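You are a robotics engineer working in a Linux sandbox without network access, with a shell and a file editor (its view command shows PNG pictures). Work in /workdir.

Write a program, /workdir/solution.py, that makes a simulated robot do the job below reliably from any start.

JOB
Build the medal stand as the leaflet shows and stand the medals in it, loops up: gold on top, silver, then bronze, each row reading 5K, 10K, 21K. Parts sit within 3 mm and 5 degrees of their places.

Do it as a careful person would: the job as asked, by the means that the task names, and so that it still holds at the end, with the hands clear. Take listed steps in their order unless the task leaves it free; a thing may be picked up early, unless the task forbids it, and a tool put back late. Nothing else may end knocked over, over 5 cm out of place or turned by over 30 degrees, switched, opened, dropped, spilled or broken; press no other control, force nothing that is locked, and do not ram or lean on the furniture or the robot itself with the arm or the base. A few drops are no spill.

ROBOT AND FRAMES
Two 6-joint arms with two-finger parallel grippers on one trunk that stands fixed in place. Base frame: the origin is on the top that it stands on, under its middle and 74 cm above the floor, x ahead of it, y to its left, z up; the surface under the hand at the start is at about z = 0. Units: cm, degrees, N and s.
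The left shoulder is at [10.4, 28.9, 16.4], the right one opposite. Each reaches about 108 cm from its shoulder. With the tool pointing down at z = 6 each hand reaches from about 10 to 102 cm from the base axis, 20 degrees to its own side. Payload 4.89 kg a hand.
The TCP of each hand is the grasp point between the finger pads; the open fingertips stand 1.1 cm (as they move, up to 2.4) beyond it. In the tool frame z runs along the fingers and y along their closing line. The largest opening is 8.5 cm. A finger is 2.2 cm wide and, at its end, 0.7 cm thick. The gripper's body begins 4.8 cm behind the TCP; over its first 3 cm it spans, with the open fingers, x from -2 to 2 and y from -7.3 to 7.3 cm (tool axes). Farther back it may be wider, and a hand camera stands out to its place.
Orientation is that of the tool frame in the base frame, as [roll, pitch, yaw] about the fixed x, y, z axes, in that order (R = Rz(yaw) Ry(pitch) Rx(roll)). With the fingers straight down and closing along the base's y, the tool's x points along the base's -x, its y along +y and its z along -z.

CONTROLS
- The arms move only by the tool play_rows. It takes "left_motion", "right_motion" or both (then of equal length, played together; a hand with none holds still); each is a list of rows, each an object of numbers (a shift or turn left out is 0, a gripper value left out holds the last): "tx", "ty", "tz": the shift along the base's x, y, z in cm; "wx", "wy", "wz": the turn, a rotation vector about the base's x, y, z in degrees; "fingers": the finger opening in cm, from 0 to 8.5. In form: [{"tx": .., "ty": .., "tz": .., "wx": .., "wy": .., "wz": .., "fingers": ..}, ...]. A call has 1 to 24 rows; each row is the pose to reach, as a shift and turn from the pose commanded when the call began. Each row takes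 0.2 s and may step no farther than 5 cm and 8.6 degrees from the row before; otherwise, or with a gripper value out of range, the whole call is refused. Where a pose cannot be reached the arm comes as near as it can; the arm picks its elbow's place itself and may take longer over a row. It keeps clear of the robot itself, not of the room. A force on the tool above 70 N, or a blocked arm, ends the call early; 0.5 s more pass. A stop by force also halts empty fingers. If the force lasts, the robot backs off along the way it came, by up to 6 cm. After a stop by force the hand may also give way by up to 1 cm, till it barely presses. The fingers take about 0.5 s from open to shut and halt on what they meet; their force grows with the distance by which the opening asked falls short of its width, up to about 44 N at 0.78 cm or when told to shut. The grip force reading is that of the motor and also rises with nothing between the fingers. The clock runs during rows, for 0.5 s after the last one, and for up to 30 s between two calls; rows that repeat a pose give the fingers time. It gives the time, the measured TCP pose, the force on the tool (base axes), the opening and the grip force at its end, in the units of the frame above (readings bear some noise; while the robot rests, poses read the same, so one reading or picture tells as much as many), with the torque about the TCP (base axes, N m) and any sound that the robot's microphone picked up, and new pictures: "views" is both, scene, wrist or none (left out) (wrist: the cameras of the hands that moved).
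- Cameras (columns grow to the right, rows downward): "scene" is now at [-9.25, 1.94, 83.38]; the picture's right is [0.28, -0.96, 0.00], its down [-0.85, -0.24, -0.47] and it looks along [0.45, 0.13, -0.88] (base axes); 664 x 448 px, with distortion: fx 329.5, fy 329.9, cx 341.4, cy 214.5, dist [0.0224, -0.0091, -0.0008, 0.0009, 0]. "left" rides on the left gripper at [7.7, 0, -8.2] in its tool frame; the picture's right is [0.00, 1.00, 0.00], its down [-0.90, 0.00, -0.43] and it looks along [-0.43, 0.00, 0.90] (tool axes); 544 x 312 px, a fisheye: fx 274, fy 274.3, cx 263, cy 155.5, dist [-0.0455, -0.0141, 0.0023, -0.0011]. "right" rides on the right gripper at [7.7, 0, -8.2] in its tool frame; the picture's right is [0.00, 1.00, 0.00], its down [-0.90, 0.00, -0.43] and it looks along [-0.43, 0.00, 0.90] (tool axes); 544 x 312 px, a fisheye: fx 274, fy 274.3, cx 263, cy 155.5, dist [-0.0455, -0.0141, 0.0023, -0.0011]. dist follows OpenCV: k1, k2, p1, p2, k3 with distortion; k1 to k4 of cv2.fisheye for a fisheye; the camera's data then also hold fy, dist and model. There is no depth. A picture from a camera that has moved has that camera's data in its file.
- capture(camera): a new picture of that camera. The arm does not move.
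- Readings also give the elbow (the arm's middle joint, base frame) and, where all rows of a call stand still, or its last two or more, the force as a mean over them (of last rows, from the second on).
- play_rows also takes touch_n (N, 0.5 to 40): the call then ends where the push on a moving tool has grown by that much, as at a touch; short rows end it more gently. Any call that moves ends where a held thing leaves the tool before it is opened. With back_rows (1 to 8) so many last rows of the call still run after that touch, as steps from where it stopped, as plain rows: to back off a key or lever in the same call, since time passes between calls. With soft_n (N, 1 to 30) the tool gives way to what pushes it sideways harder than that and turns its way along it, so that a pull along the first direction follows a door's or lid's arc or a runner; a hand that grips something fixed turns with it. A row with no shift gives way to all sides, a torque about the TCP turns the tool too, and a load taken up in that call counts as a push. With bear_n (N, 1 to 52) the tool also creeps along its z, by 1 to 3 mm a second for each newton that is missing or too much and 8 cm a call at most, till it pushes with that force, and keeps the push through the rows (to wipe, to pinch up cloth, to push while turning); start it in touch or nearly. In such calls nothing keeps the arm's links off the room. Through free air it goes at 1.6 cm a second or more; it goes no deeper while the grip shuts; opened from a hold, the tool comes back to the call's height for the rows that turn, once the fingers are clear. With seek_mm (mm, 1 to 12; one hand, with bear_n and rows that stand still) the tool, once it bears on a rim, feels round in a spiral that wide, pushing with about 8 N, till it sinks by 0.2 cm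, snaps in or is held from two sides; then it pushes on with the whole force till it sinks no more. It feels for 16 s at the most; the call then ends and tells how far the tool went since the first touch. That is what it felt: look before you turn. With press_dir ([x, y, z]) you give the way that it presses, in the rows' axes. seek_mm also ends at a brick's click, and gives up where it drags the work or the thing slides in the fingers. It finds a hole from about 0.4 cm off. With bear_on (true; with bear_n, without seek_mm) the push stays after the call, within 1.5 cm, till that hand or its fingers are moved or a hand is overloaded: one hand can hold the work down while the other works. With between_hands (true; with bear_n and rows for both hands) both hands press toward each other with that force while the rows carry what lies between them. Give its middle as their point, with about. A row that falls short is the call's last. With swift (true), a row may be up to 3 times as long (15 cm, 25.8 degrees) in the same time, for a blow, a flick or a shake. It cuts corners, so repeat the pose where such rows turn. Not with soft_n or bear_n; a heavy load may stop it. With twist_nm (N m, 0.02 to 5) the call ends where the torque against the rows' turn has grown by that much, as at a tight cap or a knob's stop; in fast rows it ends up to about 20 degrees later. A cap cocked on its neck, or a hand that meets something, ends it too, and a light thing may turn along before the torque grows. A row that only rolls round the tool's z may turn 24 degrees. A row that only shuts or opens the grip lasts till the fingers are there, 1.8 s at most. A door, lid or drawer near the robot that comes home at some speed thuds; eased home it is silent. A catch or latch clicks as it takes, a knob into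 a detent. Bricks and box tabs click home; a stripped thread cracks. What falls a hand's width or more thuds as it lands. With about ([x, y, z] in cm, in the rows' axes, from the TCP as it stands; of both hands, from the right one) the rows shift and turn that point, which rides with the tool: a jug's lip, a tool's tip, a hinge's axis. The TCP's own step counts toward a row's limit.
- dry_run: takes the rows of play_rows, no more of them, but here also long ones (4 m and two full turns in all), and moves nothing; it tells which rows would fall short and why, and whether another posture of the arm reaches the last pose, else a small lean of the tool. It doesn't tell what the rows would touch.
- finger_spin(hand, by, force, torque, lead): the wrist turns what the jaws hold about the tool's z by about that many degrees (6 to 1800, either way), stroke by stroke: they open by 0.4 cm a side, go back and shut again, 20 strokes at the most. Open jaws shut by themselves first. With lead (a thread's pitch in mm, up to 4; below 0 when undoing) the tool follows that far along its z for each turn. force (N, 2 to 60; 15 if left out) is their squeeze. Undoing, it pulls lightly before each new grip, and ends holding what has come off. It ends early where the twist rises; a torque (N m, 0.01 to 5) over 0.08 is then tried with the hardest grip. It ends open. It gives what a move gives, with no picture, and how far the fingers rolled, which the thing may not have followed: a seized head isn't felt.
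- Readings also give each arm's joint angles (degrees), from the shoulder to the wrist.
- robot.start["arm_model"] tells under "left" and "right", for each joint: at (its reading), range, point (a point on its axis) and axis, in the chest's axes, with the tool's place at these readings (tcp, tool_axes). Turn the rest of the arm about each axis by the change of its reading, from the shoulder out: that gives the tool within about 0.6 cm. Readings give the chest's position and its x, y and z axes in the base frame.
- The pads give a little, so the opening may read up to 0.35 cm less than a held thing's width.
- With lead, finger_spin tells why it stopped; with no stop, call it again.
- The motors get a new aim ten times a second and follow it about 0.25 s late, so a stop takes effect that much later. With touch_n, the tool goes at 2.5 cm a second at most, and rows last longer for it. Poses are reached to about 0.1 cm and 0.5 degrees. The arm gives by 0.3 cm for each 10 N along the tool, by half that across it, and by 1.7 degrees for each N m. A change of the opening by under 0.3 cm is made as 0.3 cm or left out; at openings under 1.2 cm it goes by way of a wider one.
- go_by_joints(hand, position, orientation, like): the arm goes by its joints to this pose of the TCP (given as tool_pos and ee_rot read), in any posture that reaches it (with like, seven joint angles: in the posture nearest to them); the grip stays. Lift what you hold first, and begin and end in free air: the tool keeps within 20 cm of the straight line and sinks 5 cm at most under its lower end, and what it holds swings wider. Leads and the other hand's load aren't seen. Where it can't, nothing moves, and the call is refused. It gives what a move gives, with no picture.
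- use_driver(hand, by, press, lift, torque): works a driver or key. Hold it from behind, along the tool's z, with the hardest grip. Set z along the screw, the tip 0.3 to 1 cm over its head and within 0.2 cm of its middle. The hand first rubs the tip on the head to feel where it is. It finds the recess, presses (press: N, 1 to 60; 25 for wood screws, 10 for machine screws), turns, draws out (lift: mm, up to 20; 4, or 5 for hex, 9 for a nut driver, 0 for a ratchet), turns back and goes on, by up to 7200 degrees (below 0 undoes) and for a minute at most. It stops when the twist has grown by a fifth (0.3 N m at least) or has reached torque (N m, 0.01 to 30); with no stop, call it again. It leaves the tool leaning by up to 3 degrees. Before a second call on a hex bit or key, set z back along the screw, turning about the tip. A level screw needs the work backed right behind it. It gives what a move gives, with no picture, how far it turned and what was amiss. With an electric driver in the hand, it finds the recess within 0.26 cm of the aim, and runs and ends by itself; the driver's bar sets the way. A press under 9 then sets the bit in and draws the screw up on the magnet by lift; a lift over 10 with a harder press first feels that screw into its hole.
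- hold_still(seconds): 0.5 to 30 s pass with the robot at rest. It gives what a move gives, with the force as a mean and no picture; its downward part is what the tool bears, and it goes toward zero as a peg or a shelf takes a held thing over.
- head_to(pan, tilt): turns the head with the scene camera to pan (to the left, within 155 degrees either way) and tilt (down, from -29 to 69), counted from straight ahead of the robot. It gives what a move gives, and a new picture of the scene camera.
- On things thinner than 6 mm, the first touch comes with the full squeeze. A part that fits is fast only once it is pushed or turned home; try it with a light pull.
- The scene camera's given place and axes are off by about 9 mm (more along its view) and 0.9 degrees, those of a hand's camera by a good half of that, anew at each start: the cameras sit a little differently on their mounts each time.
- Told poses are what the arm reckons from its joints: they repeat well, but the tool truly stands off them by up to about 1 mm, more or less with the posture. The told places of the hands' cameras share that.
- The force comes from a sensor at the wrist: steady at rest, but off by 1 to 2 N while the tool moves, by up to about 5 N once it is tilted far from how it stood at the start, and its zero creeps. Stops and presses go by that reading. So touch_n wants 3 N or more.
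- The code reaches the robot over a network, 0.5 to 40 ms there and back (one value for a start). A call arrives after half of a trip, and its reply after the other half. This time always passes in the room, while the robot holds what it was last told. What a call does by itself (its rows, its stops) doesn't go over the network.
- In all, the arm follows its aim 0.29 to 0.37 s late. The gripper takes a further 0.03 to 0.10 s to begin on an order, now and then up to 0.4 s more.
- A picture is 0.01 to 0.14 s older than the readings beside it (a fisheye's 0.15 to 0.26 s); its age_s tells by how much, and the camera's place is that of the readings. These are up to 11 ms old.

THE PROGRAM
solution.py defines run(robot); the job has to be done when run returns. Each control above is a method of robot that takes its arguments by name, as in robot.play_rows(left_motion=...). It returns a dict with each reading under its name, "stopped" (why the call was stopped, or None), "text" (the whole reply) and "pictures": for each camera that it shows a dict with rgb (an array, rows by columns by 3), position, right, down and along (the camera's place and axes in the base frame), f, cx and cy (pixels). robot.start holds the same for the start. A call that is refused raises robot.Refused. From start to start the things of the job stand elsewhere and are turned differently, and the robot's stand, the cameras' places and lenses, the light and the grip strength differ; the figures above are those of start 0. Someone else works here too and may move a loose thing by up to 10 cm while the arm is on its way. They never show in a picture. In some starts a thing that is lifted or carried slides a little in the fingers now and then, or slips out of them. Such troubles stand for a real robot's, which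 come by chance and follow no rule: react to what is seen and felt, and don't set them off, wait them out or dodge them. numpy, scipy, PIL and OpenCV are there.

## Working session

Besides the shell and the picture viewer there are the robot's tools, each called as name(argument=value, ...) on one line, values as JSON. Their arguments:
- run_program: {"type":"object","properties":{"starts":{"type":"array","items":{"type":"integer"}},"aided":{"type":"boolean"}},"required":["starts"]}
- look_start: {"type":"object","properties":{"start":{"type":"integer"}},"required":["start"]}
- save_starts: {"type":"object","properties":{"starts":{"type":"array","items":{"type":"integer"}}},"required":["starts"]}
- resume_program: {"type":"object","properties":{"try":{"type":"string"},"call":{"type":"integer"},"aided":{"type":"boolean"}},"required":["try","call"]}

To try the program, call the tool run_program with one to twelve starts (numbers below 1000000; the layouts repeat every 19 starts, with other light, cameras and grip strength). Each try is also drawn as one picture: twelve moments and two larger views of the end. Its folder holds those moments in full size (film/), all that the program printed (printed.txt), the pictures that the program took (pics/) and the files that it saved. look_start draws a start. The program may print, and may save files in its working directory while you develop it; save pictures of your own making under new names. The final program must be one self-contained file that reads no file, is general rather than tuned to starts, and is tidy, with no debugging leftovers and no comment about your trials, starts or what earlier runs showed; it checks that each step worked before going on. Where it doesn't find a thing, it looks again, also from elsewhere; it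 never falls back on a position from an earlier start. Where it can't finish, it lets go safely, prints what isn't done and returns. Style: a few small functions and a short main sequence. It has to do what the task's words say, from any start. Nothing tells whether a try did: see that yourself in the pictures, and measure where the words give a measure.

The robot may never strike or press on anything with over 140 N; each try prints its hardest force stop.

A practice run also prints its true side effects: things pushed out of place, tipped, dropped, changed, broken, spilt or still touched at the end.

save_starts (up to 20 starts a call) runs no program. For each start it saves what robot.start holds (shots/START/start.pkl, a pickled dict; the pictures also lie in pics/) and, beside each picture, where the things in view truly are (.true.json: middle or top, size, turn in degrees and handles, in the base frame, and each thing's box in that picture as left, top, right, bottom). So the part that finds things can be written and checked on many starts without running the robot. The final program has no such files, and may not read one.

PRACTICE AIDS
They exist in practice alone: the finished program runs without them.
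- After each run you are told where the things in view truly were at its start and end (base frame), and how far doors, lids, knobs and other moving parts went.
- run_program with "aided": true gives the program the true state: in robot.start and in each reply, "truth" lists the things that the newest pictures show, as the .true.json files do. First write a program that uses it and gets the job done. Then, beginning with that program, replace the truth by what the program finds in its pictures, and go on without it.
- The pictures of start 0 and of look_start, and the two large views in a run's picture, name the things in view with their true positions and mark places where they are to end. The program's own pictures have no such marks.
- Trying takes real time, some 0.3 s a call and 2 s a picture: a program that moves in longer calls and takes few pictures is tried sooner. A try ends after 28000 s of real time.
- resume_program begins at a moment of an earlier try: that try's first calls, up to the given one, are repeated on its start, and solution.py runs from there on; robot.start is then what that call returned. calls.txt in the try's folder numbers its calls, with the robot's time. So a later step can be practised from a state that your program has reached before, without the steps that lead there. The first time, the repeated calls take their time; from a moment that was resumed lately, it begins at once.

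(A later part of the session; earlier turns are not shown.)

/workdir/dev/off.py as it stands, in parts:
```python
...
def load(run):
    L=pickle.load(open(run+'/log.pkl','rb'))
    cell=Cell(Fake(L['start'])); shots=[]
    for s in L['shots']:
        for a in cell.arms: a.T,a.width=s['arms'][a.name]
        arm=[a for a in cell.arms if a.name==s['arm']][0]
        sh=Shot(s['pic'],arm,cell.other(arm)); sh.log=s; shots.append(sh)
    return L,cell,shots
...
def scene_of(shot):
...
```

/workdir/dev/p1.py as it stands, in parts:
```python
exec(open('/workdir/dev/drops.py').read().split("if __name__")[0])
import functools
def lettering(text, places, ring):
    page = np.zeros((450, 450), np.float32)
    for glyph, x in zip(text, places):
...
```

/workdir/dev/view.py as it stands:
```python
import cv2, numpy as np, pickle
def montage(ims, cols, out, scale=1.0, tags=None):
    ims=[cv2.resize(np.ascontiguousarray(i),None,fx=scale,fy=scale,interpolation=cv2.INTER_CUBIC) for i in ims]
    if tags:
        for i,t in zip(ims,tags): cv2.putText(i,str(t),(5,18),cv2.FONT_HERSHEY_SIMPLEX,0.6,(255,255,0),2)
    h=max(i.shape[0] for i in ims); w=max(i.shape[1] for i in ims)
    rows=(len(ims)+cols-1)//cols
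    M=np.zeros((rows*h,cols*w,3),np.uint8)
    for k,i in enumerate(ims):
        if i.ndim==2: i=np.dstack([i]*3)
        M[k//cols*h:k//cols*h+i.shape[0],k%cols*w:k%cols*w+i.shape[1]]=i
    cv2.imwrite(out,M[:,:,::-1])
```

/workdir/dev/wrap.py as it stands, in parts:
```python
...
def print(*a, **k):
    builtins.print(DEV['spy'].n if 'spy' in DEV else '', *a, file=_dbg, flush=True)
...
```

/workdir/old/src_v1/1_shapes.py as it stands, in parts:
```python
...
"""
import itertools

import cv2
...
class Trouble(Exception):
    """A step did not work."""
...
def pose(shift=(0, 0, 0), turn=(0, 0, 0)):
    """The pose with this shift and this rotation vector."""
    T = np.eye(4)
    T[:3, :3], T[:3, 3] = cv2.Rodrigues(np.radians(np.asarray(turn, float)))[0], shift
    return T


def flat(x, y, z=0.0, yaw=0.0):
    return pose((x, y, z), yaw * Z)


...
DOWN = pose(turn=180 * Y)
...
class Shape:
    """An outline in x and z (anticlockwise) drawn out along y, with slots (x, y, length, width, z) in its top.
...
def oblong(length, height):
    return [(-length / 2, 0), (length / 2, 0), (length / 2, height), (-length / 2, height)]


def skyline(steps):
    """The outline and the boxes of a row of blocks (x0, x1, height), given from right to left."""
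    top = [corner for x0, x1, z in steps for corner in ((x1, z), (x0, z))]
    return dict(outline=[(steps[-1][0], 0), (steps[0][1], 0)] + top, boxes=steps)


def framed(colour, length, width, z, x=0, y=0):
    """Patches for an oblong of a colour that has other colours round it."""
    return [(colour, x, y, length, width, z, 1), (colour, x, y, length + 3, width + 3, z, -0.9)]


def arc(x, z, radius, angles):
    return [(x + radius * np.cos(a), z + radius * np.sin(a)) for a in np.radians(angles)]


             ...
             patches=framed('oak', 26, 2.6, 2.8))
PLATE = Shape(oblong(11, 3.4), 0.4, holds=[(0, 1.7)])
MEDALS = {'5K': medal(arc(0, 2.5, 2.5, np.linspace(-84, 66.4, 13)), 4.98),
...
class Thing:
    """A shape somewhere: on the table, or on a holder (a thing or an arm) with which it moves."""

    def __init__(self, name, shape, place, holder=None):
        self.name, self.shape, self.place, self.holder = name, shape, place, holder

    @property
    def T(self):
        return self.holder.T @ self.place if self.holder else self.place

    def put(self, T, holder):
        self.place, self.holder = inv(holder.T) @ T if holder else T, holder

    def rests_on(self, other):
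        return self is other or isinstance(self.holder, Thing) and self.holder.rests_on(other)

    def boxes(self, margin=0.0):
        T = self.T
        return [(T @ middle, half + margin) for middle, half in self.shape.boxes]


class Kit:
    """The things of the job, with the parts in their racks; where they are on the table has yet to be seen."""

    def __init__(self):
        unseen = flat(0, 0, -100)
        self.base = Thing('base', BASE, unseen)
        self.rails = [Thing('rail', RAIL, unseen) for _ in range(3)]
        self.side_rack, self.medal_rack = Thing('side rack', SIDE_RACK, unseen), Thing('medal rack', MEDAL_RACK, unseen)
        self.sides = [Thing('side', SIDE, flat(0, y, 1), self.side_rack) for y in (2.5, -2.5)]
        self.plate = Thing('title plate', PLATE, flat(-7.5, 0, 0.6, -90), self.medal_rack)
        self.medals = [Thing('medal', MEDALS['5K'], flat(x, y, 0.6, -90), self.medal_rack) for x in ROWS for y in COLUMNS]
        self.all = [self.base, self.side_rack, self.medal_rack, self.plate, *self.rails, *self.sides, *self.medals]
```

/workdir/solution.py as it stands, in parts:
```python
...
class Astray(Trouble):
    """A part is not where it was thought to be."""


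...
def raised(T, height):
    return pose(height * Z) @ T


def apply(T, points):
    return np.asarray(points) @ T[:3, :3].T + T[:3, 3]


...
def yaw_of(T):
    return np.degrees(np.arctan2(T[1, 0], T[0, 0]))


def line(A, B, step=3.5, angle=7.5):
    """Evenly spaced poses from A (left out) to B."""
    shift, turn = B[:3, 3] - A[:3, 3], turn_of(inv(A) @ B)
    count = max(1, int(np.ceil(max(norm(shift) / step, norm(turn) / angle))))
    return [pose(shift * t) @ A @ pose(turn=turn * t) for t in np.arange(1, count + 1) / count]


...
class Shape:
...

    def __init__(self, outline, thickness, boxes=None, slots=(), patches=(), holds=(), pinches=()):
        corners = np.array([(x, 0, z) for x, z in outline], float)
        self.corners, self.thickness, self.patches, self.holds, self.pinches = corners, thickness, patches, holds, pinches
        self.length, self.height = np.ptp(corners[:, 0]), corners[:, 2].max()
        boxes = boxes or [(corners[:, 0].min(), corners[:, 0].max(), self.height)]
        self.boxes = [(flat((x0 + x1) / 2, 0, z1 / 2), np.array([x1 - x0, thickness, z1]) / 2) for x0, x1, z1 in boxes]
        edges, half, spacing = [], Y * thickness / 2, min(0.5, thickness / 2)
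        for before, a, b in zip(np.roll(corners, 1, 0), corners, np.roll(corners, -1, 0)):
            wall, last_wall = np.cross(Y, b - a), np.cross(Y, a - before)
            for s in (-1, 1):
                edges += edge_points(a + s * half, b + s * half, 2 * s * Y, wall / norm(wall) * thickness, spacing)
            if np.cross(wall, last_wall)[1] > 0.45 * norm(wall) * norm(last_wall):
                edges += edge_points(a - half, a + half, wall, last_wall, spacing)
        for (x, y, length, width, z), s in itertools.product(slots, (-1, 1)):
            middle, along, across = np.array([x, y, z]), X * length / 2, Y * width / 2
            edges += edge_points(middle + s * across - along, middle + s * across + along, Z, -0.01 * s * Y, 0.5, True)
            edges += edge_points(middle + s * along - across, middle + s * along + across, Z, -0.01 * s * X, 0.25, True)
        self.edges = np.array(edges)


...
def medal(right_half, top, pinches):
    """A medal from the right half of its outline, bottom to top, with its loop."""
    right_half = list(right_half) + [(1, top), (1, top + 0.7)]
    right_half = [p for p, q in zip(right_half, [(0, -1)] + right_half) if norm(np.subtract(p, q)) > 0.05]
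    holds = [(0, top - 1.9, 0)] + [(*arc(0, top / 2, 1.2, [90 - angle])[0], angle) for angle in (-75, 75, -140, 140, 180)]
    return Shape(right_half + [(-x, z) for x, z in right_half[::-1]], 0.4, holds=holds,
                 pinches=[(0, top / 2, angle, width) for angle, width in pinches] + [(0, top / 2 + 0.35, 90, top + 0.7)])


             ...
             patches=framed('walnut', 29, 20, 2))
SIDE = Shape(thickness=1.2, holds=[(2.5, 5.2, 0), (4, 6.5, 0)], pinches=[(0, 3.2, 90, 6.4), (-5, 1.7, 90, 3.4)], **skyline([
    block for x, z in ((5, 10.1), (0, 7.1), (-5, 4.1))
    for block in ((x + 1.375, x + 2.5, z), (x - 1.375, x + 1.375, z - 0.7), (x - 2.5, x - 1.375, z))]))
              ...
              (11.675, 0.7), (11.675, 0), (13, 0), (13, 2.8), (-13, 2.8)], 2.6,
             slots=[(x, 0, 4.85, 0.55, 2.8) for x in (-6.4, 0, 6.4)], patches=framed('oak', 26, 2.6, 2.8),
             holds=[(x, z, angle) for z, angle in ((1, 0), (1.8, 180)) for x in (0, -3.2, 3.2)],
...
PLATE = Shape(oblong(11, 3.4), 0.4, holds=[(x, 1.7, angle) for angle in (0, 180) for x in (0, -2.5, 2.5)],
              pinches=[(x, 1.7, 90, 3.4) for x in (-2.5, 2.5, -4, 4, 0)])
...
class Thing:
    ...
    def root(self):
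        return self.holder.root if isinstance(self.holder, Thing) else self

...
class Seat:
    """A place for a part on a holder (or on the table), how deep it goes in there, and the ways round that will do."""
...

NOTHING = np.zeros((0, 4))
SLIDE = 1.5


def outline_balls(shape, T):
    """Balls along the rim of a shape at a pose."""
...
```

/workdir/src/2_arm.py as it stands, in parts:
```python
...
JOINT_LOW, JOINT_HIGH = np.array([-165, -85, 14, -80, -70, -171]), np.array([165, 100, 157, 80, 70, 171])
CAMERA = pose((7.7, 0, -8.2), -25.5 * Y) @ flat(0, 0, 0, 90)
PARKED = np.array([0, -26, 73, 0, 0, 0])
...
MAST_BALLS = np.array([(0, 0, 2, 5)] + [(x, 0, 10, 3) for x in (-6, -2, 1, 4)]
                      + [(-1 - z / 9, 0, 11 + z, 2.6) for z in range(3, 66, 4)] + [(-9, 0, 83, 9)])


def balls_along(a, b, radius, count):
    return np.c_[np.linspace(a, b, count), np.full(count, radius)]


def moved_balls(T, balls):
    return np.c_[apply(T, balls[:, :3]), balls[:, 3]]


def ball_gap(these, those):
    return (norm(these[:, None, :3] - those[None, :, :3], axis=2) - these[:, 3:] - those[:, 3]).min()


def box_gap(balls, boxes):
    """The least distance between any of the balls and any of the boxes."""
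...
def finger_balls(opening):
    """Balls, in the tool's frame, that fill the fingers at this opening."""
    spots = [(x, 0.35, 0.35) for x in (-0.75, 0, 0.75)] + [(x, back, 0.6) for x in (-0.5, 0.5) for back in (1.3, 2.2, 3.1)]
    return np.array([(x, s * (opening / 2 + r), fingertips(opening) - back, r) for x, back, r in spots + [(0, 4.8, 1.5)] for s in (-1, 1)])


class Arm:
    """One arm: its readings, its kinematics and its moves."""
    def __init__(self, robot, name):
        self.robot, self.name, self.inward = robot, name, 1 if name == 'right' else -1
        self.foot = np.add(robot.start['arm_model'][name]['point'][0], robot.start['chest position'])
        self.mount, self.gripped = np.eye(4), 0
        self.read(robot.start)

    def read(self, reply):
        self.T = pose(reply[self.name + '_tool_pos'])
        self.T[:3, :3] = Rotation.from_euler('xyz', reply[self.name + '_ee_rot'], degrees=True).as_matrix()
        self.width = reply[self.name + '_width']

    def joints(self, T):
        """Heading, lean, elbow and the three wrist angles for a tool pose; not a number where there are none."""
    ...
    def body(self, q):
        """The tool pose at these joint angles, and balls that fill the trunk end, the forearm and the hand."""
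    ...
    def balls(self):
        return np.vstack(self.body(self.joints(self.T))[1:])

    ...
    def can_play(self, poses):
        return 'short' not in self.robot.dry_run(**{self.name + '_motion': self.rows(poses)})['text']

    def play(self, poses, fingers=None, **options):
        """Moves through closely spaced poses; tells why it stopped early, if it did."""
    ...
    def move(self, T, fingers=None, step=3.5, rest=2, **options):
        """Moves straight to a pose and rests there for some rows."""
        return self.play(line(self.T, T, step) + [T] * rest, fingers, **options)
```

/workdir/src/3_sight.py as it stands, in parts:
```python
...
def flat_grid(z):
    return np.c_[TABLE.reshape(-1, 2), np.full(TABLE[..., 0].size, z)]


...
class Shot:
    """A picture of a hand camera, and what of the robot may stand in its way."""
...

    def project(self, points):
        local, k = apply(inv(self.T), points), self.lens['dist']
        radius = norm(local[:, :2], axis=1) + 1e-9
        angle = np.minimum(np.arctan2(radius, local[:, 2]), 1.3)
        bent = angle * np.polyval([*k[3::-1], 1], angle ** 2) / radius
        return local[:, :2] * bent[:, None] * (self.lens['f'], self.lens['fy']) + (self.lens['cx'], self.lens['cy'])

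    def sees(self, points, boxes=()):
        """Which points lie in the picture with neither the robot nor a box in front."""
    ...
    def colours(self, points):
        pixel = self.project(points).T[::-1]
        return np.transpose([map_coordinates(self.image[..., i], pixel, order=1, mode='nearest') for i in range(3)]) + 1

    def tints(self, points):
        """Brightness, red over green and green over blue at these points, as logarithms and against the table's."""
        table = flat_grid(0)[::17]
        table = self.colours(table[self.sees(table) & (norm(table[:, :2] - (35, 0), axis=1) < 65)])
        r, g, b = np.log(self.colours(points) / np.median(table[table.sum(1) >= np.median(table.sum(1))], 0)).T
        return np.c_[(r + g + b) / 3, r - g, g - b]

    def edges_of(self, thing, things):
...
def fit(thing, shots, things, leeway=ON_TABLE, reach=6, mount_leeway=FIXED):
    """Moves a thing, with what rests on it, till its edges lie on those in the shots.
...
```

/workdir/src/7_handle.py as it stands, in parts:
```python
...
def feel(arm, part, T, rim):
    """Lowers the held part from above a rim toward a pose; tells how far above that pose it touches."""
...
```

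```bash
cd /workdir && sed -i '1s/.*/exec(open("\/workdir\/dev\/p1.py").read().rsplit("if __name__",1)[0])/' dev/p2.py
export OMP_NUM_THREADS=1 OPENBLAS_NUM_THREADS=1; (python3 dev/p2.py runs/010_start{0,11,12} > /tmp/a.txt 2>&1 &  python3 dev/p2.py runs/010_start{13,16,17} > /tmp/b.txt 2>&1; wait); cat /tmp/a.txt /tmp/b.txt | sed 's/ medal//; s/  */ /g'
```

```text
t0 side base 0.81 m 0.85 d [-0. 0.02 -0.05] spin -0.1 | true tilt 0 (0.0) dz 0.09 | 
t0 side base 0.93 m 0.78 d [ 0. 0.03 -0.04] spin 0.2 | true tilt 0 (0.0) dz 0.04 | 
t0 title plate base 0.86 m 0.88 d [ 0.07 0.04 -0.07] spin 0.6 | true tilt 0 (0.0) dz 0.01 | 
t0 rail base 0.90 m 0.92 d [-0.03 -0.03 0.02] spin -0.1 | true tilt 0 (0.0) dz 0.01 | 
t0 rail base 0.90 m 0.92 d [-0.02 -0.02 0.06] spin 0.2 | true tilt 0 (0.0) dz 0.00 | 
t0 rail base 0.90 m 0.92 d [ 0.05 -0.02 0.01] spin 0.1 | true tilt 0 (0.0) dz -0.02 | 
t0 gold 5K base 0.93 m 0.68 d [ 0.02 -0.01 -0.09] spin -0.1 | true tilt 0 (-1.4) dz 0.03 | print 0.58 spin 2.2 c [ 0.12 0. -0.02]
t0 gold 21K base 0.91 m 0.68 d [-0.03 -0. 0.01] spin -0.2 | true tilt 0 (0.0) dz -0.03 | print 0.77 spin 1.7 c [ 0.07 -0. -0.04]
t0 silver 5K base 0.90 m 0.73 d [-0.05 -0.02 -0.07] spin -1.7 | true tilt 0 (0.7) dz 0.04 | print 0.65 spin 0.5 c [ 0.09 -0. -0.1 ]
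t0 bronze 5K base 0.92 m 0.74 d [ 0.04 -0.01 0.03] spin -2.7 | true tilt 1 (-4.4) dz 0.07 | print 0.48 spin -2.7 c [ 0.2 -0. -0.02]
t0 bronze 21K base 0.88 m 0.82 d [ 0.06 0. -0.04] spin -0.1 | true tilt 0 (0.0) dz 0.03 | print 0.65 spin 1.4 c [ 0.14 -0. -0.06]
11 side base 0.94 m 0.87 d [-0. -0.01 -0.01] spin -0.2 | true tilt 0 (0.0) dz 0.10 | 
11 side base 0.86 m 0.83 d [ 0.03 -0.05 -0.08] spin 0.5 | true tilt 0 (0.0) dz 0.12 | 
11 title plate base 0.91 m 0.83 d [-0.05 -0.01 -0.68] spin 0.2 | true tilt 0 (0.0) dz 0.07 | 
11 rail base 0.93 m 0.88 d [-0.03 -0.01 0.05] spin 0.1 | true tilt 0 (0.0) dz 0.03 | 
11 rail base 0.90 m 0.82 d [-0.02 -0.01 0.02] spin 0.1 | true tilt 0 (0.0) dz -0.01 | 
11 rail base 0.89 m 0.83 d [ 0. 0.02 -0.01] spin 0.1 | true tilt 0 (0.0) dz -0.09 | 
11 gold 10K base 0.92 m 0.81 d [-0.02 0. -0.05] spin -0.1 | true tilt 0 (0.0) dz -0.05 | print 0.84 spin 0.5 c [ 0.04 -0. -0.03]
11 gold 21K base 0.88 m 0.87 d [ 0.02 0. -0.03] spin -0.7 | true tilt 0 (0.0) dz -0.06 | print 0.84 spin 0.7 c [ 0.09 0. -0.04]
11 silver 5K base 0.80 m 0.56 d [-0.32 0.01 -0.04] spin -1.7 | true tilt 5 (-6.1) dz 0.07 | print 0.74 spin -4.0 c [ 0.21 -0. -0.01]
11 silver 10K base 0.80 m 0.54 d [0.12 0.04 0.2 ] spin -3.1 | true tilt 0 (0.0) dz 0.00 | print 0.76 spin 0.6 c [ 0.09 -0. -0.13]
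11 bronze 10K base 0.82 m 0.46 d [-0.04 0.01 -0.01] spin -0.5 | true tilt 0 (0.0) dz 0.06 | print 0.67 spin 0.6 c [ 0. 0. -0.14]
12 side base 0.90 m 0.84 d [-0.01 -0.01 -0. ] spin 0.3 | true tilt 0 (0.0) dz 0.06 | 
12 side base 0.81 m 0.74 d [ 0.02 -0.02 -0.03] spin 0.5 | true tilt 0 (0.0) dz 0.08 | 
12 title plate base 0.85 m 0.68 d [-0.09 -0.01 -0.55] spin -1.0 | true tilt 0 (0.0) dz 0.05 | 
12 rail base 0.86 m 0.80 d [ 0.03 -0.02 0.02] spin 0.0 | true tilt 0 (0.0) dz 0.02 | 
12 rail base 0.91 m 0.86 d [ 0.02 -0.01 0.02] spin -0.2 | true tilt 0 (0.0) dz -0.01 | 
12 rail base 0.90 m 0.92 d [ 0.01 0. -0.01] spin -0.3 | true tilt 0 (0.0) dz -0.03 | 
12 gold 5K base 0.84 m 0.63 d [ 0.07 -0.01 -0.03] spin -2.7 | true tilt 2 (-6.0) dz -0.04 | print 0.71 spin -1.3 c [0.18 0. 0.02]
12 gold 10K base 0.70 m 0.79 d [-0.24 0.02 0.21] spin -3.4 | true tilt 3 (0.0) dz -0.05 | print 0.80 spin -0.9 c [-0.24 0. 0.17]
12 silver 5K base 0.69 m 0.46 d [-0.04 0.02 0.17] spin 0.3 | true tilt 0 (-3.4) dz 0.03 | print 0.60 spin -0.1 c [ 0.08 -0. -0.12]
12 bronze 5K base 0.75 m 0.75 d [ 0.02 0. -0.03] spin -1.3 | true tilt 0 (-1.0) dz 0.09 | print 0.57 spin -2.1 c [ 0.11 0. -0.12]
12 bronze 10K base 0.82 m 0.75 d [ 0.04 0.01 -0.1 ] spin -0.3 | true tilt 0 (0.0) dz 0.06 | print 0.66 spin 0.7 c [ 0.06 0. -0.11]
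13 side base 0.88 m 0.81 d [-0.02 -0.01 0.01] spin 0.2 | true tilt 0 (0.0) dz 0.05 | 
13 side base 0.83 m 0.85 d [ 0.02 -0.03 -0.06] spin 0.3 | true tilt 0 (0.0) dz 0.04 | 
13 title plate base 0.92 m 0.60 d [ 0.03 -0. -0.36] spin -4.1 | true tilt 0 (0.0) dz 0.02 | 
13 rail base 0.92 m 0.90 d [-0.04 -0.01 0.03] spin -0.0 | true tilt 0 (0.0) dz 0.00 | 
13 rail base 0.92 m 0.92 d [-0.03 -0.02 0.03] spin -0.0 | true tilt 0 (0.0) dz 0.00 | 
13 rail base 0.93 m 0.88 d [-0.02 -0.01 0.03] spin 0.2 | true tilt 0 (0.0) dz -0.03 | 
13 gold 5K base 0.95 m 0.69 d [ 0.03 0. -0.02] spin 0.0 | true tilt 0 (-2.7) dz 0.04 | print 0.70 spin 1.3 c [ 0.13 -0. -0.03]
13 gold 21K base 0.92 m 0.61 d [ 0.04 0.02 -0.02] spin -1.5 | true tilt 0 (0.0) dz -0.01 | print 0.77 spin 0.7 c [ 0.08 -0. -0.01]
13 silver 5K base 0.82 m 0.68 d [-0.17 0.04 0.27] spin -2.0 | true tilt 4 (5.9) dz 0.06 | print 0.74 spin -1.1 c [-0.12 0. 0.22]
13 silver 10K base 0.70 m 0.58 d [ 0.03 -0. -0.12] spin -0.7 | true tilt 0 (0.0) dz 0.02 | print 0.81 spin 0.1 c [ 0.11 0. -0.09]
13 bronze 10K base 0.64 m 0.50 d [ 0.09 0. -0.13] spin 0.1 | true tilt 0 (0.0) dz 0.04 | print 0.66 spin -1.8 c [ 0.13 0. -0.06]
16 side base 0.93 m 0.86 d [ 0.02 -0.03 -0.04] spin 0.0 | true tilt 0 (0.0) dz 0.06 | 
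16 side base 0.82 m 0.81 d [ 0.02 -0.04 -0.08] spin 0.3 | true tilt 0 (0.0) dz 0.05 | 
16 title plate base 0.95 m 0.92 d [ 0.02 0.03 -0.02] spin 0.5 | true tilt 0 (0.0) dz 0.00 | 
16 rail base 0.93 m 0.88 d [ 0.01 -0.01 0.02] spin 0.2 | true tilt 0 (0.0) dz 0.00 | 
16 rail base 0.94 m 0.89 d [ 0.01 -0. 0.01] spin 0.1 | true tilt 0 (0.0) dz 0.00 | 
16 rail base 0.95 m 0.92 d [ 0. -0.01 0.02] spin 0.0 | true tilt 0 (0.0) dz -0.02 | 
16 gold 5K base 0.94 m 0.63 d [ 0.05 0.02 -0. ] spin -1.0 | true tilt 0 (-1.2) dz 0.04 | print 0.70 spin 1.3 c [ 0.13 -0. -0.05]
16 gold 10K base 0.89 m 0.54 d [ 0.02 0.02 -0.03] spin -0.2 | true tilt 0 (0.0) dz 0.02 | print 0.82 spin -0.9 c [ 0.02 0. -0.1 ]
16 silver 5K base 0.81 m 0.75 d [-0.19 0.02 0.02] spin -1.8 | true tilt 3 (6.6) dz 0.07 | print 0.69 spin 2.9 c [-0.14 0. 0. ]
16 silver 10K base 0.74 m 0.50 d [ 0.15 0.02 -0.02] spin -1.1 | true tilt 0 (0.0) dz 0.01 | print 0.82 spin -0.5 c [ 0.16 0. -0.16]
16 bronze 5K base 0.68 m 0.61 d [-0.17 0.02 0.01] spin -5.4 | true tilt 0 (4.0) dz 0.08 | print 0.57 spin -0.5 c [-0.11 -0. -0. ]
17 side base 0.91 m 0.73 d [-0.02 0.01 -0.04] spin 0.2 | true tilt 0 (0.0) dz 0.02 | 
17 side base 0.59 m 0.76 d [-0.03 0.03 0.08] spin 3.2 | true tilt 4 (0.0) dz 0.54 | 
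17 title plate base 0.84 m 0.92 d [ 0.03 0.03 -0.08] spin 0.2 | true tilt 0 (0.0) dz 0.02 | 
17 rail base 0.69 m 0.85 d [-0.11 -0.02 0.01] spin -0.8 | true tilt 4 (0.0) dz 0.38 | 
17 rail base 0.71 m 0.88 d [-0.04 -0.03 0.07] spin -0.2 | true tilt 2 (0.0) dz 0.34 | 
17 rail base 0.23 m 0.04 d [-0.05 0. 0.15] spin 0.9 | true tilt 24 (0.0) dz -2.51 | 
17 gold 5K base 0.57 m 0.00 d [-0.06 -0. -0.02] spin -0.5 | true tilt 37 (-5.2) dz -5.05 | print 0.15 spin 18.4 c [-0.67 0. -0.69]
17 gold 10K base 0.28 m 0.00 d [-0.04 -0.01 -0. ] spin -0.0 | true tilt 24 (0.0) dz -5.23 | print 0.02 spin -5.5 c [0.3 0. 0.54]
```

```bash
cd /workdir && cat > dev/t23.py <<'E'
exec(open('/workdir/dev/off.py').read())
ims=[]
for r in (0,11,13,16):
    L,cell,shots=load(f'/workdir/runs/010_start{r}')
    s=[s for s in shots if s.log['tag'] and s.log['tag'][:2]==('check','title plate')][0]
    things=scene_of(s); fit(things[0],[s],things,(0.5,0.5,0.2,0.5,0.5,2)); p=[t for t in things if t.shape is PLATE][0]
    x,z=np.meshgrid(np.arange(-300,301)*0.02,4-np.arange(0,200)*0.02)
    P=apply(p.T,np.stack([x,0*x-0.2,z],-1).reshape(-1,3))
    im=np.clip(255*(s.colours(P).reshape(200,601,3)/200)**0.7,0,255).astype(np.uint8).copy()
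    for k in range(-5,6): cv2.line(im,(300+50*k,0),(300+50*k,10),(255,0,0),1)
    for k in range(0,5): cv2.line(im,(0,200-50*k),(10,200-50*k),(255,0,0),1)
    ims.append(im)
    print(np.median(s.tints(apply(p.T,[(x,-0.2,z) for x in (-4.6,4.6) for z in (1.5,2,2.5)])),0), np.median(s.tints(apply(p.T,[(x,0,3.4) for x in range(-5,6)])),0), np.median(s.tints(apply(p.T,[(x,-0.2,z) for x in np.arange(-5,5,0.1) for z in np.arange(1.2,3.2,0.1)])),0))
montage(ims,2,'pics/m.png',1)
E
python3 dev/t23.py
```

```text
[-1.795 -0.248  0.63 ] [-0.838 -0.275  0.14 ] [-1.454 -0.121  0.659]
[-1.653 -0.311  0.705] [-1.073 -0.289  0.182] [-1.476 -0.18   0.636]
[-1.94  -0.228  0.707] [-0.925 -0.295  0.165] [-1.655 -0.139  0.708]
[-2.171 -0.261  0.816] [-0.693 -0.192  0.064] [-1.789 -0.144  0.762]
```

View /workdir/pics/m.png

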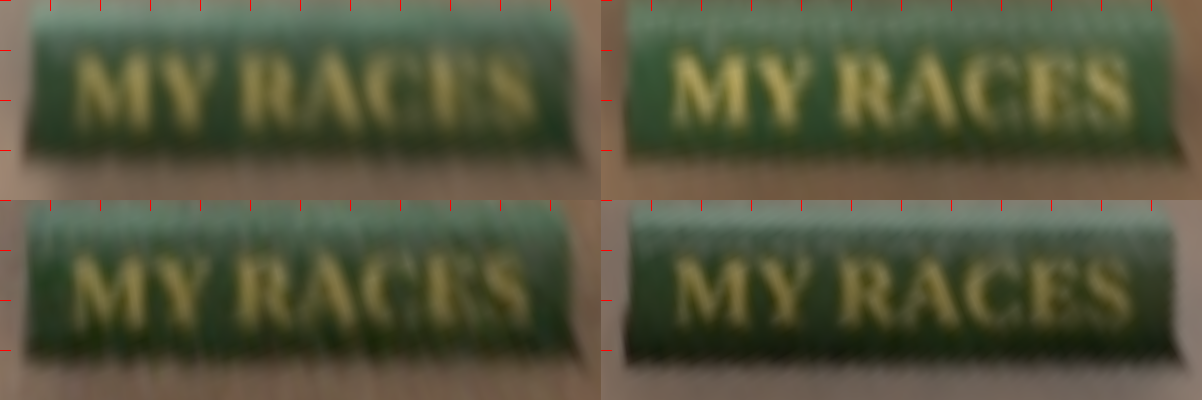

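```bash
cd /workdir && cat > dev/t24.py <<'E'
exec(open('/workdir/dev/off.py').read())
L,cell,shots=load('/workdir/runs/010_start15')
s=[s for s in shots if s.log['n']==123][0]
l,r=cell.arms; print('feet',l.foot,r.foot)
for a in cell.arms: a.T,a.width=s.log['arms'][a.name]
print(r.joints(r.T))
for dz in (0,-2,-4,-7):
    T=raised(l.T,dz); _,near,fore,hand=l.body(l.joints(T)); P=r.balls()
    for nm,B in (('fore',fore),('hand',hand)):
        d=norm(B[:,None,:3]-P[None,:,:3],axis=2)-B[:,3:]-P[:,3]; i,j=np.unravel_index(d.argmin(),d.shape); print(dz,nm,round(d.min(),1),i,B[i],j,P[j])
s=shots[-1]; things=scene_of(s)
for t in things:
    if not t.holder: print(t.name,t.T[:3,3],round(yaw_of(t.T)))
print(L['events'][-1][1],L['events'][-1][3][:300])
L,cell,shots=load('/workdir/runs/010_start1')
print(L['events'][-1][1],L['events'][-1][2],L['events'][-1][3][:600]); print(cell.arms[1].foot)
E
python3 dev/t24.py
```

```text
feet [ 6.   41.99 16.41] [  6.   -42.01  16.41]
[ 90.234 -25.885  72.901   0.1    -0.1    -0.234]
0 fore 16.2 11 [ 14.968 -26.011  36.019   4.2  ] 3 [  6.   -42.01  16.41   6.5 ]
0 hand 2.0 6 [ 12.426 -35.349  18.26    0.9  ] 3 [  6.   -42.01  16.41   6.5 ]
-2 fore 14.7 11 [ 14.968 -26.011  34.019   4.2  ] 3 [  6.   -42.01  16.41   6.5 ]
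-2 hand 1.9 6 [ 12.426 -35.349  16.26    0.9  ] 3 [  6.   -42.01  16.41   6.5 ]
-4 fore 13.4 11 [ 14.968 -26.011  32.019   4.2  ] 3 [  6.   -42.01  16.41   6.5 ]
-4 hand 2.1 6 [ 12.426 -35.349  14.26    0.9  ] 3 [  6.   -42.01  16.41   6.5 ]
-7 fore 11.6 11 [ 14.968 -26.011  29.019   4.2  ] 3 [  6.   -42.01  16.41   6.5 ]
-7 hand 1.9 6 [ 12.426 -35.349  11.26    0.9  ] 2 [  6.    -42.01   12.077   6.5  ]
base [28.881 -5.908  0.089] -83
leaflet [ 49.  -15.6   0. ] 3
side rack [29.004 17.627  0.014] -1
medal rack [ 25.633 -35.874   0.046] -2
rail [16.655 27.11   0.058] 1
rail [31.541 49.341  0.002] 31
play_rows clock: 288.3
left_tool_pos: [4.4, 17.89, 57.07]
left_ee_rot: [-179.9, -0.1, 120.1]
left_force: [0.8, 0.4, 0.6]
left_mean force: [0.21, 0.75, 0.74]
left_torque: [-0.05, 0.1, -0.03]
left_width: 3.41
left_grip_force: 0.1
left_joint angles: [60.1, -26.0, 0.0, 73.1, 47.1, 89.9, 0.2]
left_elbow: [-3.9, 57
play_rows {'left_motion': ({'tx': 0.0, 'ty': 0.0, 'tz': 3.0, 'wx': 2.4442840400574904e-21, 'wy': -1.3084949275230315e-17, 'wz': -1.308499507316144e-17}, 5)} clock: 230.9
left_tool_pos: [23.7, 63.1, 6.48]
left_ee_rot: [180.0, 0.1, 0.1]
left_force: [0.0, -0.3, -0.6]
left_torque: [0.05, -0.03, -0.02]
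left_width: 2.6
left_grip_force: 40.8
left_joint angles: [-79.0, -22.1, 0.0, 151.9, 129.8, 90.1, 101.1]
left_elbow: [3.59, 26.1, 55.79]
right_tool_pos: [4.41, -17.99, 57.09]
right_ee_rot: [-179.7, -0.1, -119.8]
right_force: [0.4, 0.3, -0.3]
right_torque: [-0.06, 0.05, -0.02]
right_width: 1.2
right_grip_force: 0.1
right_joint angles: [60.3, -26.0, 0.0, 73.0, 47.0, 90.3, 0.1]
right_elbow: [-3.78, -57.8, 54.61]
left joints allow a turn about the tool's z of
[  5.98 -42.    16.39]
```

```bash
cd /workdir && cp -r src old/src_v2 && python3 - <<'E'
import re
def sub(path, old, new, count=1):
    s=open(path).read(); assert old in s,(path,old); open(path,'w').write(s.replace(old,new,count))
# ---- shapes
p='src/1_shapes.py'
sub(p,"import itertools\n","import functools\nimport itertools\n")
sub(p,'''    """A part is not where it was thought to be."""''','''    """Something is not where it was thought to be."""''')
sub(p,"    def __init__(self, outline, thickness, boxes=None, slots=(), patches=(), holds=(), pinches=()):",
      "    def __init__(self, outline, thickness, boxes=None, slots=(), patches=(), colour=None, holds=(), pinches=()):")
sub(p,"        self.corners, self.thickness, self.patches, self.holds, self.pinches = corners, thickness, patches, holds, pinches\n",
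      "        self.corners, self.thickness, self.patches, self.colour = corners, thickness, patches, colour\n        self.holds, self.pinches = holds, pinches\n")
sub(p,"    holds = [(0, top - 1.9, 0)] + [(*arc(0, top / 2, 1.2, [90 - angle])[0], angle) for angle in (-75, 75, -140, 140, 180)]",
      "    holds = [(0, top - 1.9, 0)] + [(*arc(0, top / 2, 1.3, [90 - angle])[0], angle) for angle in (0, -70, 70, -125, 125, 180)]")
sub(p,"SIDE = Shape(thickness=1.2, holds=[(2.5, 5.2, 0), (4, 6.5, 0)], pinches=[(0, 3.2, 90, 6.4), (-5, 1.7, 90, 3.4)], **skyline([\n",
      "SIDE = Shape(thickness=1.2, colour='teak', holds=[(2.5, 5.2, 0), (4, 6.5, 0), (5, 2.5, 90), (0, 2.5, 180)],\n             pinches=[(0, 3.2, 90, 6.4), (-5, 1.7, 90, 3.4)], **skyline([\n")
sub(p,"patches=framed('oak', 26, 2.6, 2.8),","patches=framed('oak', 26, 2.6, 2.8), colour='oak',")
sub(p,"PLATE = Shape(oblong(11, 3.4), 0.4, holds=","PLATE = Shape(oblong(11, 3.4), 0.4, colour='green', holds=")
sub(p,'''    """A shape somewhere: on the table, or on a holder (a thing or an arm) with which it moves."""

    def __init__(self, name, shape, place, holder=None):
        self.name, self.shape, self.place, self.holder = name, shape, place, holder
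''','''    """A shape somewhere: on the table, on a holder (a thing or an arm) with which it moves, or fallen anyhow."""

    def __init__(self, name, shape, place, holder=None):
        self.name, self.shape, self.place, self.holder, self.fallen = name, shape, place, holder, False
        self.home = holder and Seat(holder, place, holder.shape.height - place[2, 3])
''')
sub(p,'''        self.place, self.holder = inv(holder.T) @ T if holder else T, holder
''','''        self.place, self.holder = inv(holder.T) @ T if holder else T, holder

    def lose(self):
        self.place, self.holder, self.fallen = self.T, None, True
''')
sub(p,'''class Kit:
''','''UNSEEN = flat(0, 0, -100)


class Kit:
''')
s=open(p).read().replace("        unseen = flat(0, 0, -100)\n","").replace("unseen)","UNSEEN)"); open(p,'w').write(s)
# ---- arm
p='src/2_arm.py'
sub(p,"        self.mount, self.gripped = np.eye(4), 0\n","        self.mount, self.gripped, self.parked = np.eye(4), 0, NOTHING\n")
sub(p,"\n\ndef balls_along","\nNOTHING = np.zeros((0, 4))\n\n\ndef balls_along".replace("\nNOTHING","NOTHING",0))
s=open(p).read().replace("83, 9)])\n\nNOTHING","83, 9)])\nNOTHING"); open(p,'w').write(s)
# ---- sight
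p='src/3_sight.py'
sub(p,'''    def tints(self, points):
        """Brightness, red over green and green over blue at these points, as logarithms and against the table's."""
        table = flat_grid(0)[::17]
        table = self.colours(table[self.sees(table) & (norm(table[:, :2] - (35, 0), axis=1) < 65)])
        r, g, b = np.log(self.colours(points) / np.median(table[table.sum(1) >= np.median(table.sum(1))], 0)).T
        return np.c_[(r + g + b) / 3, r - g, g - b]
''','''    @functools.cached_property
    def white(self):
        table = flat_grid(0)[::17]
        table = self.colours(table[self.sees(table) & (norm(table[:, :2] - (35, 0), axis=1) < 65)])
        return np.median(table[table.sum(1) >= np.median(table.sum(1))], 0) if len(table) else 150

    def tints(self, points):
        """Brightness, red over green and green over blue at these points, as logarithms and against the table's."""
        r, g, b = np.log(self.colours(points) / self.white).T
        return np.c_[(r + g + b) / 3, r - g, g - b]

    @functools.cached_property
    def ink(self):
        """A picture of the thin dark lines alone."""
        brush = cv2.getStructuringElement(cv2.MORPH_ELLIPSE, (9, 9))
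        return np.minimum(cv2.morphologyEx(np.log(self.image.sum(2) + 30), cv2.MORPH_BLACKHAT, brush), 0.6)

    def toward(self, pixel):
        """The camera's pose, turned to look along the ray of a pixel."""
        offset, angles = np.subtract(pixel, (self.lens['cx'], self.lens['cy'])) / self.lens['f'], np.linspace(0, 1.3, 50)
        angle = np.interp(norm(offset), self.bent(angles), angles)
        return self.T @ pose(turn=np.cross(Z, [*offset, 0]) * np.degrees(angle) / (norm(offset) + 1e-9))
''')
sub(p,'''    def project(self, points):
        local, k = apply(inv(self.T), points), self.lens['dist']
        radius = norm(local[:, :2], axis=1) + 1e-9
        angle = np.minimum(np.arctan2(radius, local[:, 2]), 1.3)
        bent = angle * np.polyval([*k[3::-1], 1], angle ** 2) / radius
''','''    def bent(self, angle):
        return angle * np.polyval([*self.lens['dist'][3::-1], 1], angle ** 2)

    def project(self, points):
        local = apply(inv(self.T), points)
        radius = norm(local[:, :2], axis=1) + 1e-9
        bent = self.bent(np.minimum(np.arctan2(radius, local[:, 2]), 1.3)) / radius
''')
E
sed -n 8,16p src/2_arm.py
cat > src/4_cell.py <<'E'


# ---------------------------------------------------------------- getting about

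SLIDE = 1.5


def outline_balls(shape, T):
    """Balls along the rim of a shape at a pose."""
    radius = max(shape.thickness * 0.7, 0.8)
    return moved_balls(T, np.vstack([balls_along(a, b, radius, 1 + int(norm(b - a) / 1.5))
                                     for a, b in zip(shape.corners, np.roll(shape.corners, 1, 0))]))


def thinned(poses, count):
    return [poses[i] for i in np.unique(np.linspace(0, len(poses) - 1, count).round().astype(int))]


def around(point, distance, height, bearings):
    return [point + (distance * np.cos(a), distance * np.sin(a), height) for a in np.radians(bearings)]


class Cell:
    """Both arms, and what is known of the things on the table."""

    def __init__(self, robot):
        self.robot, self.things = robot, []
        self.arms, self.active = (Arm(robot, 'left'), Arm(robot, 'right')), None

    def other(self, arm):
        return self.arms[arm is self.arms[0]]

    def held(self, arm):
        return next((t for t in self.things if t.holder is arm), None)

    def shoot(self, arm):
        return Shot(self.robot.capture(camera=arm.name)['pictures'][arm.name], arm, self.other(arm))

    def boxes(self, *but):
        """The boxes of all things but these and what rests on them."""
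        return [box for t in self.things if not any(t.rests_on(other) for other in but if other) for box in t.boxes()]

    def load(self, part, grip):
        """Balls, in the tool's frame, for a part in a grip and for what rests on it, and for where it may slide to."""
        balls = np.vstack([outline_balls(t.shape, inv(part.T @ grip) @ t.T) for t in self.things if t.rests_on(part)])
        return np.r_[balls, balls + (0, 0, SLIDE, 0)]

    def clearance(self, arm, joints, load=NOTHING, partner=None, part=None):
        """The least room that the arm and its load have at any of these joint angles; the partner is parked unless given."""
        joints = np.reshape(joints, (-1, 6))
        if not ((joints >= JOINT_LOW) & (joints <= JOINT_HIGH)).all():
            return -np.inf
        partner = np.r_[self.other(arm).parked if partner is None else partner, MAST_BALLS]
        room, balls = np.inf, []
        for q in joints:
            T, near, fore, hand = arm.body(q)
            hand = np.r_[hand, moved_balls(T, load)]
            room = min(room, ball_gap(hand, near) - 1)
            balls += [near[4:], fore, hand]
        balls = np.vstack(balls)
        side_wall = max([73] + [t.T[1, 3] + 20 for t in self.things if not isinstance(t.root.holder, Arm) and not t.fallen])
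        return min(room, ball_gap(balls, partner) - 1, box_gap(balls, self.boxes(part, arm)) + 1, (balls[:, 2] - balls[:, 3]).min(),
                   side_wall + 2 - (balls[:, 1] + balls[:, 3]).max(), 85 - (balls[:, 0] + balls[:, 3]).max())

    def route(self, arm, start, goal, load=NOTHING, partner=None, part=None):
        """Poses from start to goal: straight up, over by the joints and down till just above the parts; and the rest."""
        load, best = np.r_[load, finger_balls(arm.width)], (0.3, None, None)
        parts = [t for t in self.things if t.shape.holds and not isinstance(t.root.holder, Arm) and t.root is not part and t is not part]
        tallest = max([0] + [apply(t.T, t.shape.corners)[:, 2].max() for t in parts])
        least = [max(0, tallest + 1.5 - (moved_balls(T, load)[:, 2] - load[:, 3]).min()) for T in (start, goal)]
        for height in (0, 22, 28, 36, 46, 57):
            top, over = (raised(T, max(up, height - T[2, 3])) for T, up in zip((start, goal), least))
            a, b = arm.joints(top), arm.joints(over)
            if np.isnan(a + b).any():
                continue
            sweep = np.abs(b - a)
            joints = np.linspace(a, b, 2 + int(max(sweep[0] + sweep[3:].sum(), 2 * sweep[:3].max()) / 7))
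            upright = [arm.joints(T) for T in line(start, top, 5) + line(goal, over, 5)]
            room = min(self.clearance(arm, joints, load, partner, part), self.clearance(arm, upright, NOTHING, partner, part) + 1)
            if room - height / 60 > best[0]:
                best = room - height / 60, top, joints
            if room > 2.5:
                break
        if best[1] is None:
            return None
        poses = [start]
        for T in [best[1]] + [arm.body(q)[0] for q in best[2][1:]] + [raised(goal, least[1])]:
            poses += line(poses[-1], T, 4.5, 8)
        return poses[1:], line(poses[-1], goal, 1.5) if least[1] else []

    def go(self, arm, goal, fingers=None):
        """Takes the tool to a pose by a clear way, if there is one; down among the parts it goes by feel."""
        part = self.held(arm)
        route = self.route(arm, arm.T, goal, self.load(part, inv(part.place)) if part else NOTHING, self.other(arm).balls())
        if not route or not arm.can_play(thinned(route[0] + route[1], 24)):
            return False
        free, low = route
        stopped = arm.play(free + [goal] * 2 * (not low), fingers)
        if stopped:
            raise Trouble(f'the {arm.name} arm was stopped on its way: {stopped}')
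        if low and arm.play(low + [goal] * 2, touch_n=8):
            arm.move(free[-1], step=1.5)
            return False
        return True

    def park(self, arm):
        """Folds the arm upright, turned inward as far as it can go."""
        for heading in (90, 60, 30, 0, -30, -60):
            goal = arm.body(PARKED + (arm.inward * heading, 0, 0, 0, 0, 0))[0]
            if norm(goal - arm.T) < 1 or self.go(arm, goal):
                arm.parked = arm.balls()
                return

    def use(self, arm):
        """Gets the other arm out of this one's way."""
        if arm is not self.active:
            self.park(self.other(arm))
            self.active = arm

    def view(self, target, eyes):
        """A picture of a point from one of these places, or None. While a hand holds a part, it takes it, and stays upright."""
        busy, options = [arm for arm in self.arms if self.held(arm)], []
        leans = [0 * X] if busy else [0 * X, 20 * X, -20 * X, 20 * Y, -20 * Y]
        for arm, eye, yaw, lean in itertools.product(busy or self.arms, eyes, range(0, 360, 15), leans):
            T = flat(*eye, yaw) @ pose(turn=lean) @ DOWN @ pose(-CAMERA[:3, 3])
            x, y, z = apply(inv(T @ CAMERA), target)
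            across, down, joints = np.degrees(np.arctan2(x, z)), np.degrees(np.arctan2(y, z)), arm.joints(T)
            if abs(across) < 33 and -22 < down < 3 and self.clearance(arm, joints, finger_balls(arm.width)) > 2:
                travel = np.abs(joints - arm.joints(arm.T)).max() if arm is self.active else 400
                options.append((abs(down + 10) + 0.3 * abs(across) + 0.2 * norm(lean) + 0.2 * travel, arm, T))
        for _, arm, T in sorted(options, key=lambda option: option[0])[:8]:
            self.use(arm)
            if self.go(arm, T, None if busy else 1.2):
                return self.shoot(arm)

    def views(self, target, distance, height, bearings):
        """Pictures of a point from about these bearings, as far as they can be had."""
        shots = (self.view(target, around(target, distance, height, bearing + np.array([0, -18, 18]))
                           + around(target, distance, height + 6, [bearing])) for bearing in bearings)
        return [shot for shot in shots if shot]
E
```

```text
PARKED = np.array([0, -26, 73, 0, 0, 0])
HAND_BALLS = np.array([(0, s * y, z, r) for s in (-1, 1) for y, z, r in ((3.3, -2.7, 0.8), (4.6, -4.6, 0.8), (5.7, -6.4, 0.9),
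                                                                        (1.6, -5, 2))]
                      + [(0, 0, -8.7, 3.8), (0, 0, -13, 3.8), (0, 0, -18, 4), (0, 0, -28, 4.2), (5, 0, -10, 1.5), (8.2, 0, -9, 2.5)])
MAST_BALLS = np.array([(0, 0, 2, 5)] + [(x, 0, 10, 3) for x in (-6, -2, 1, 4)]
                      + [(-1 - z / 9, 0, 11 + z, 2.6) for z in range(3, 66, 4)] + [(-9, 0, 83, 9)])
NOTHING = np.zeros((0, 4))
```

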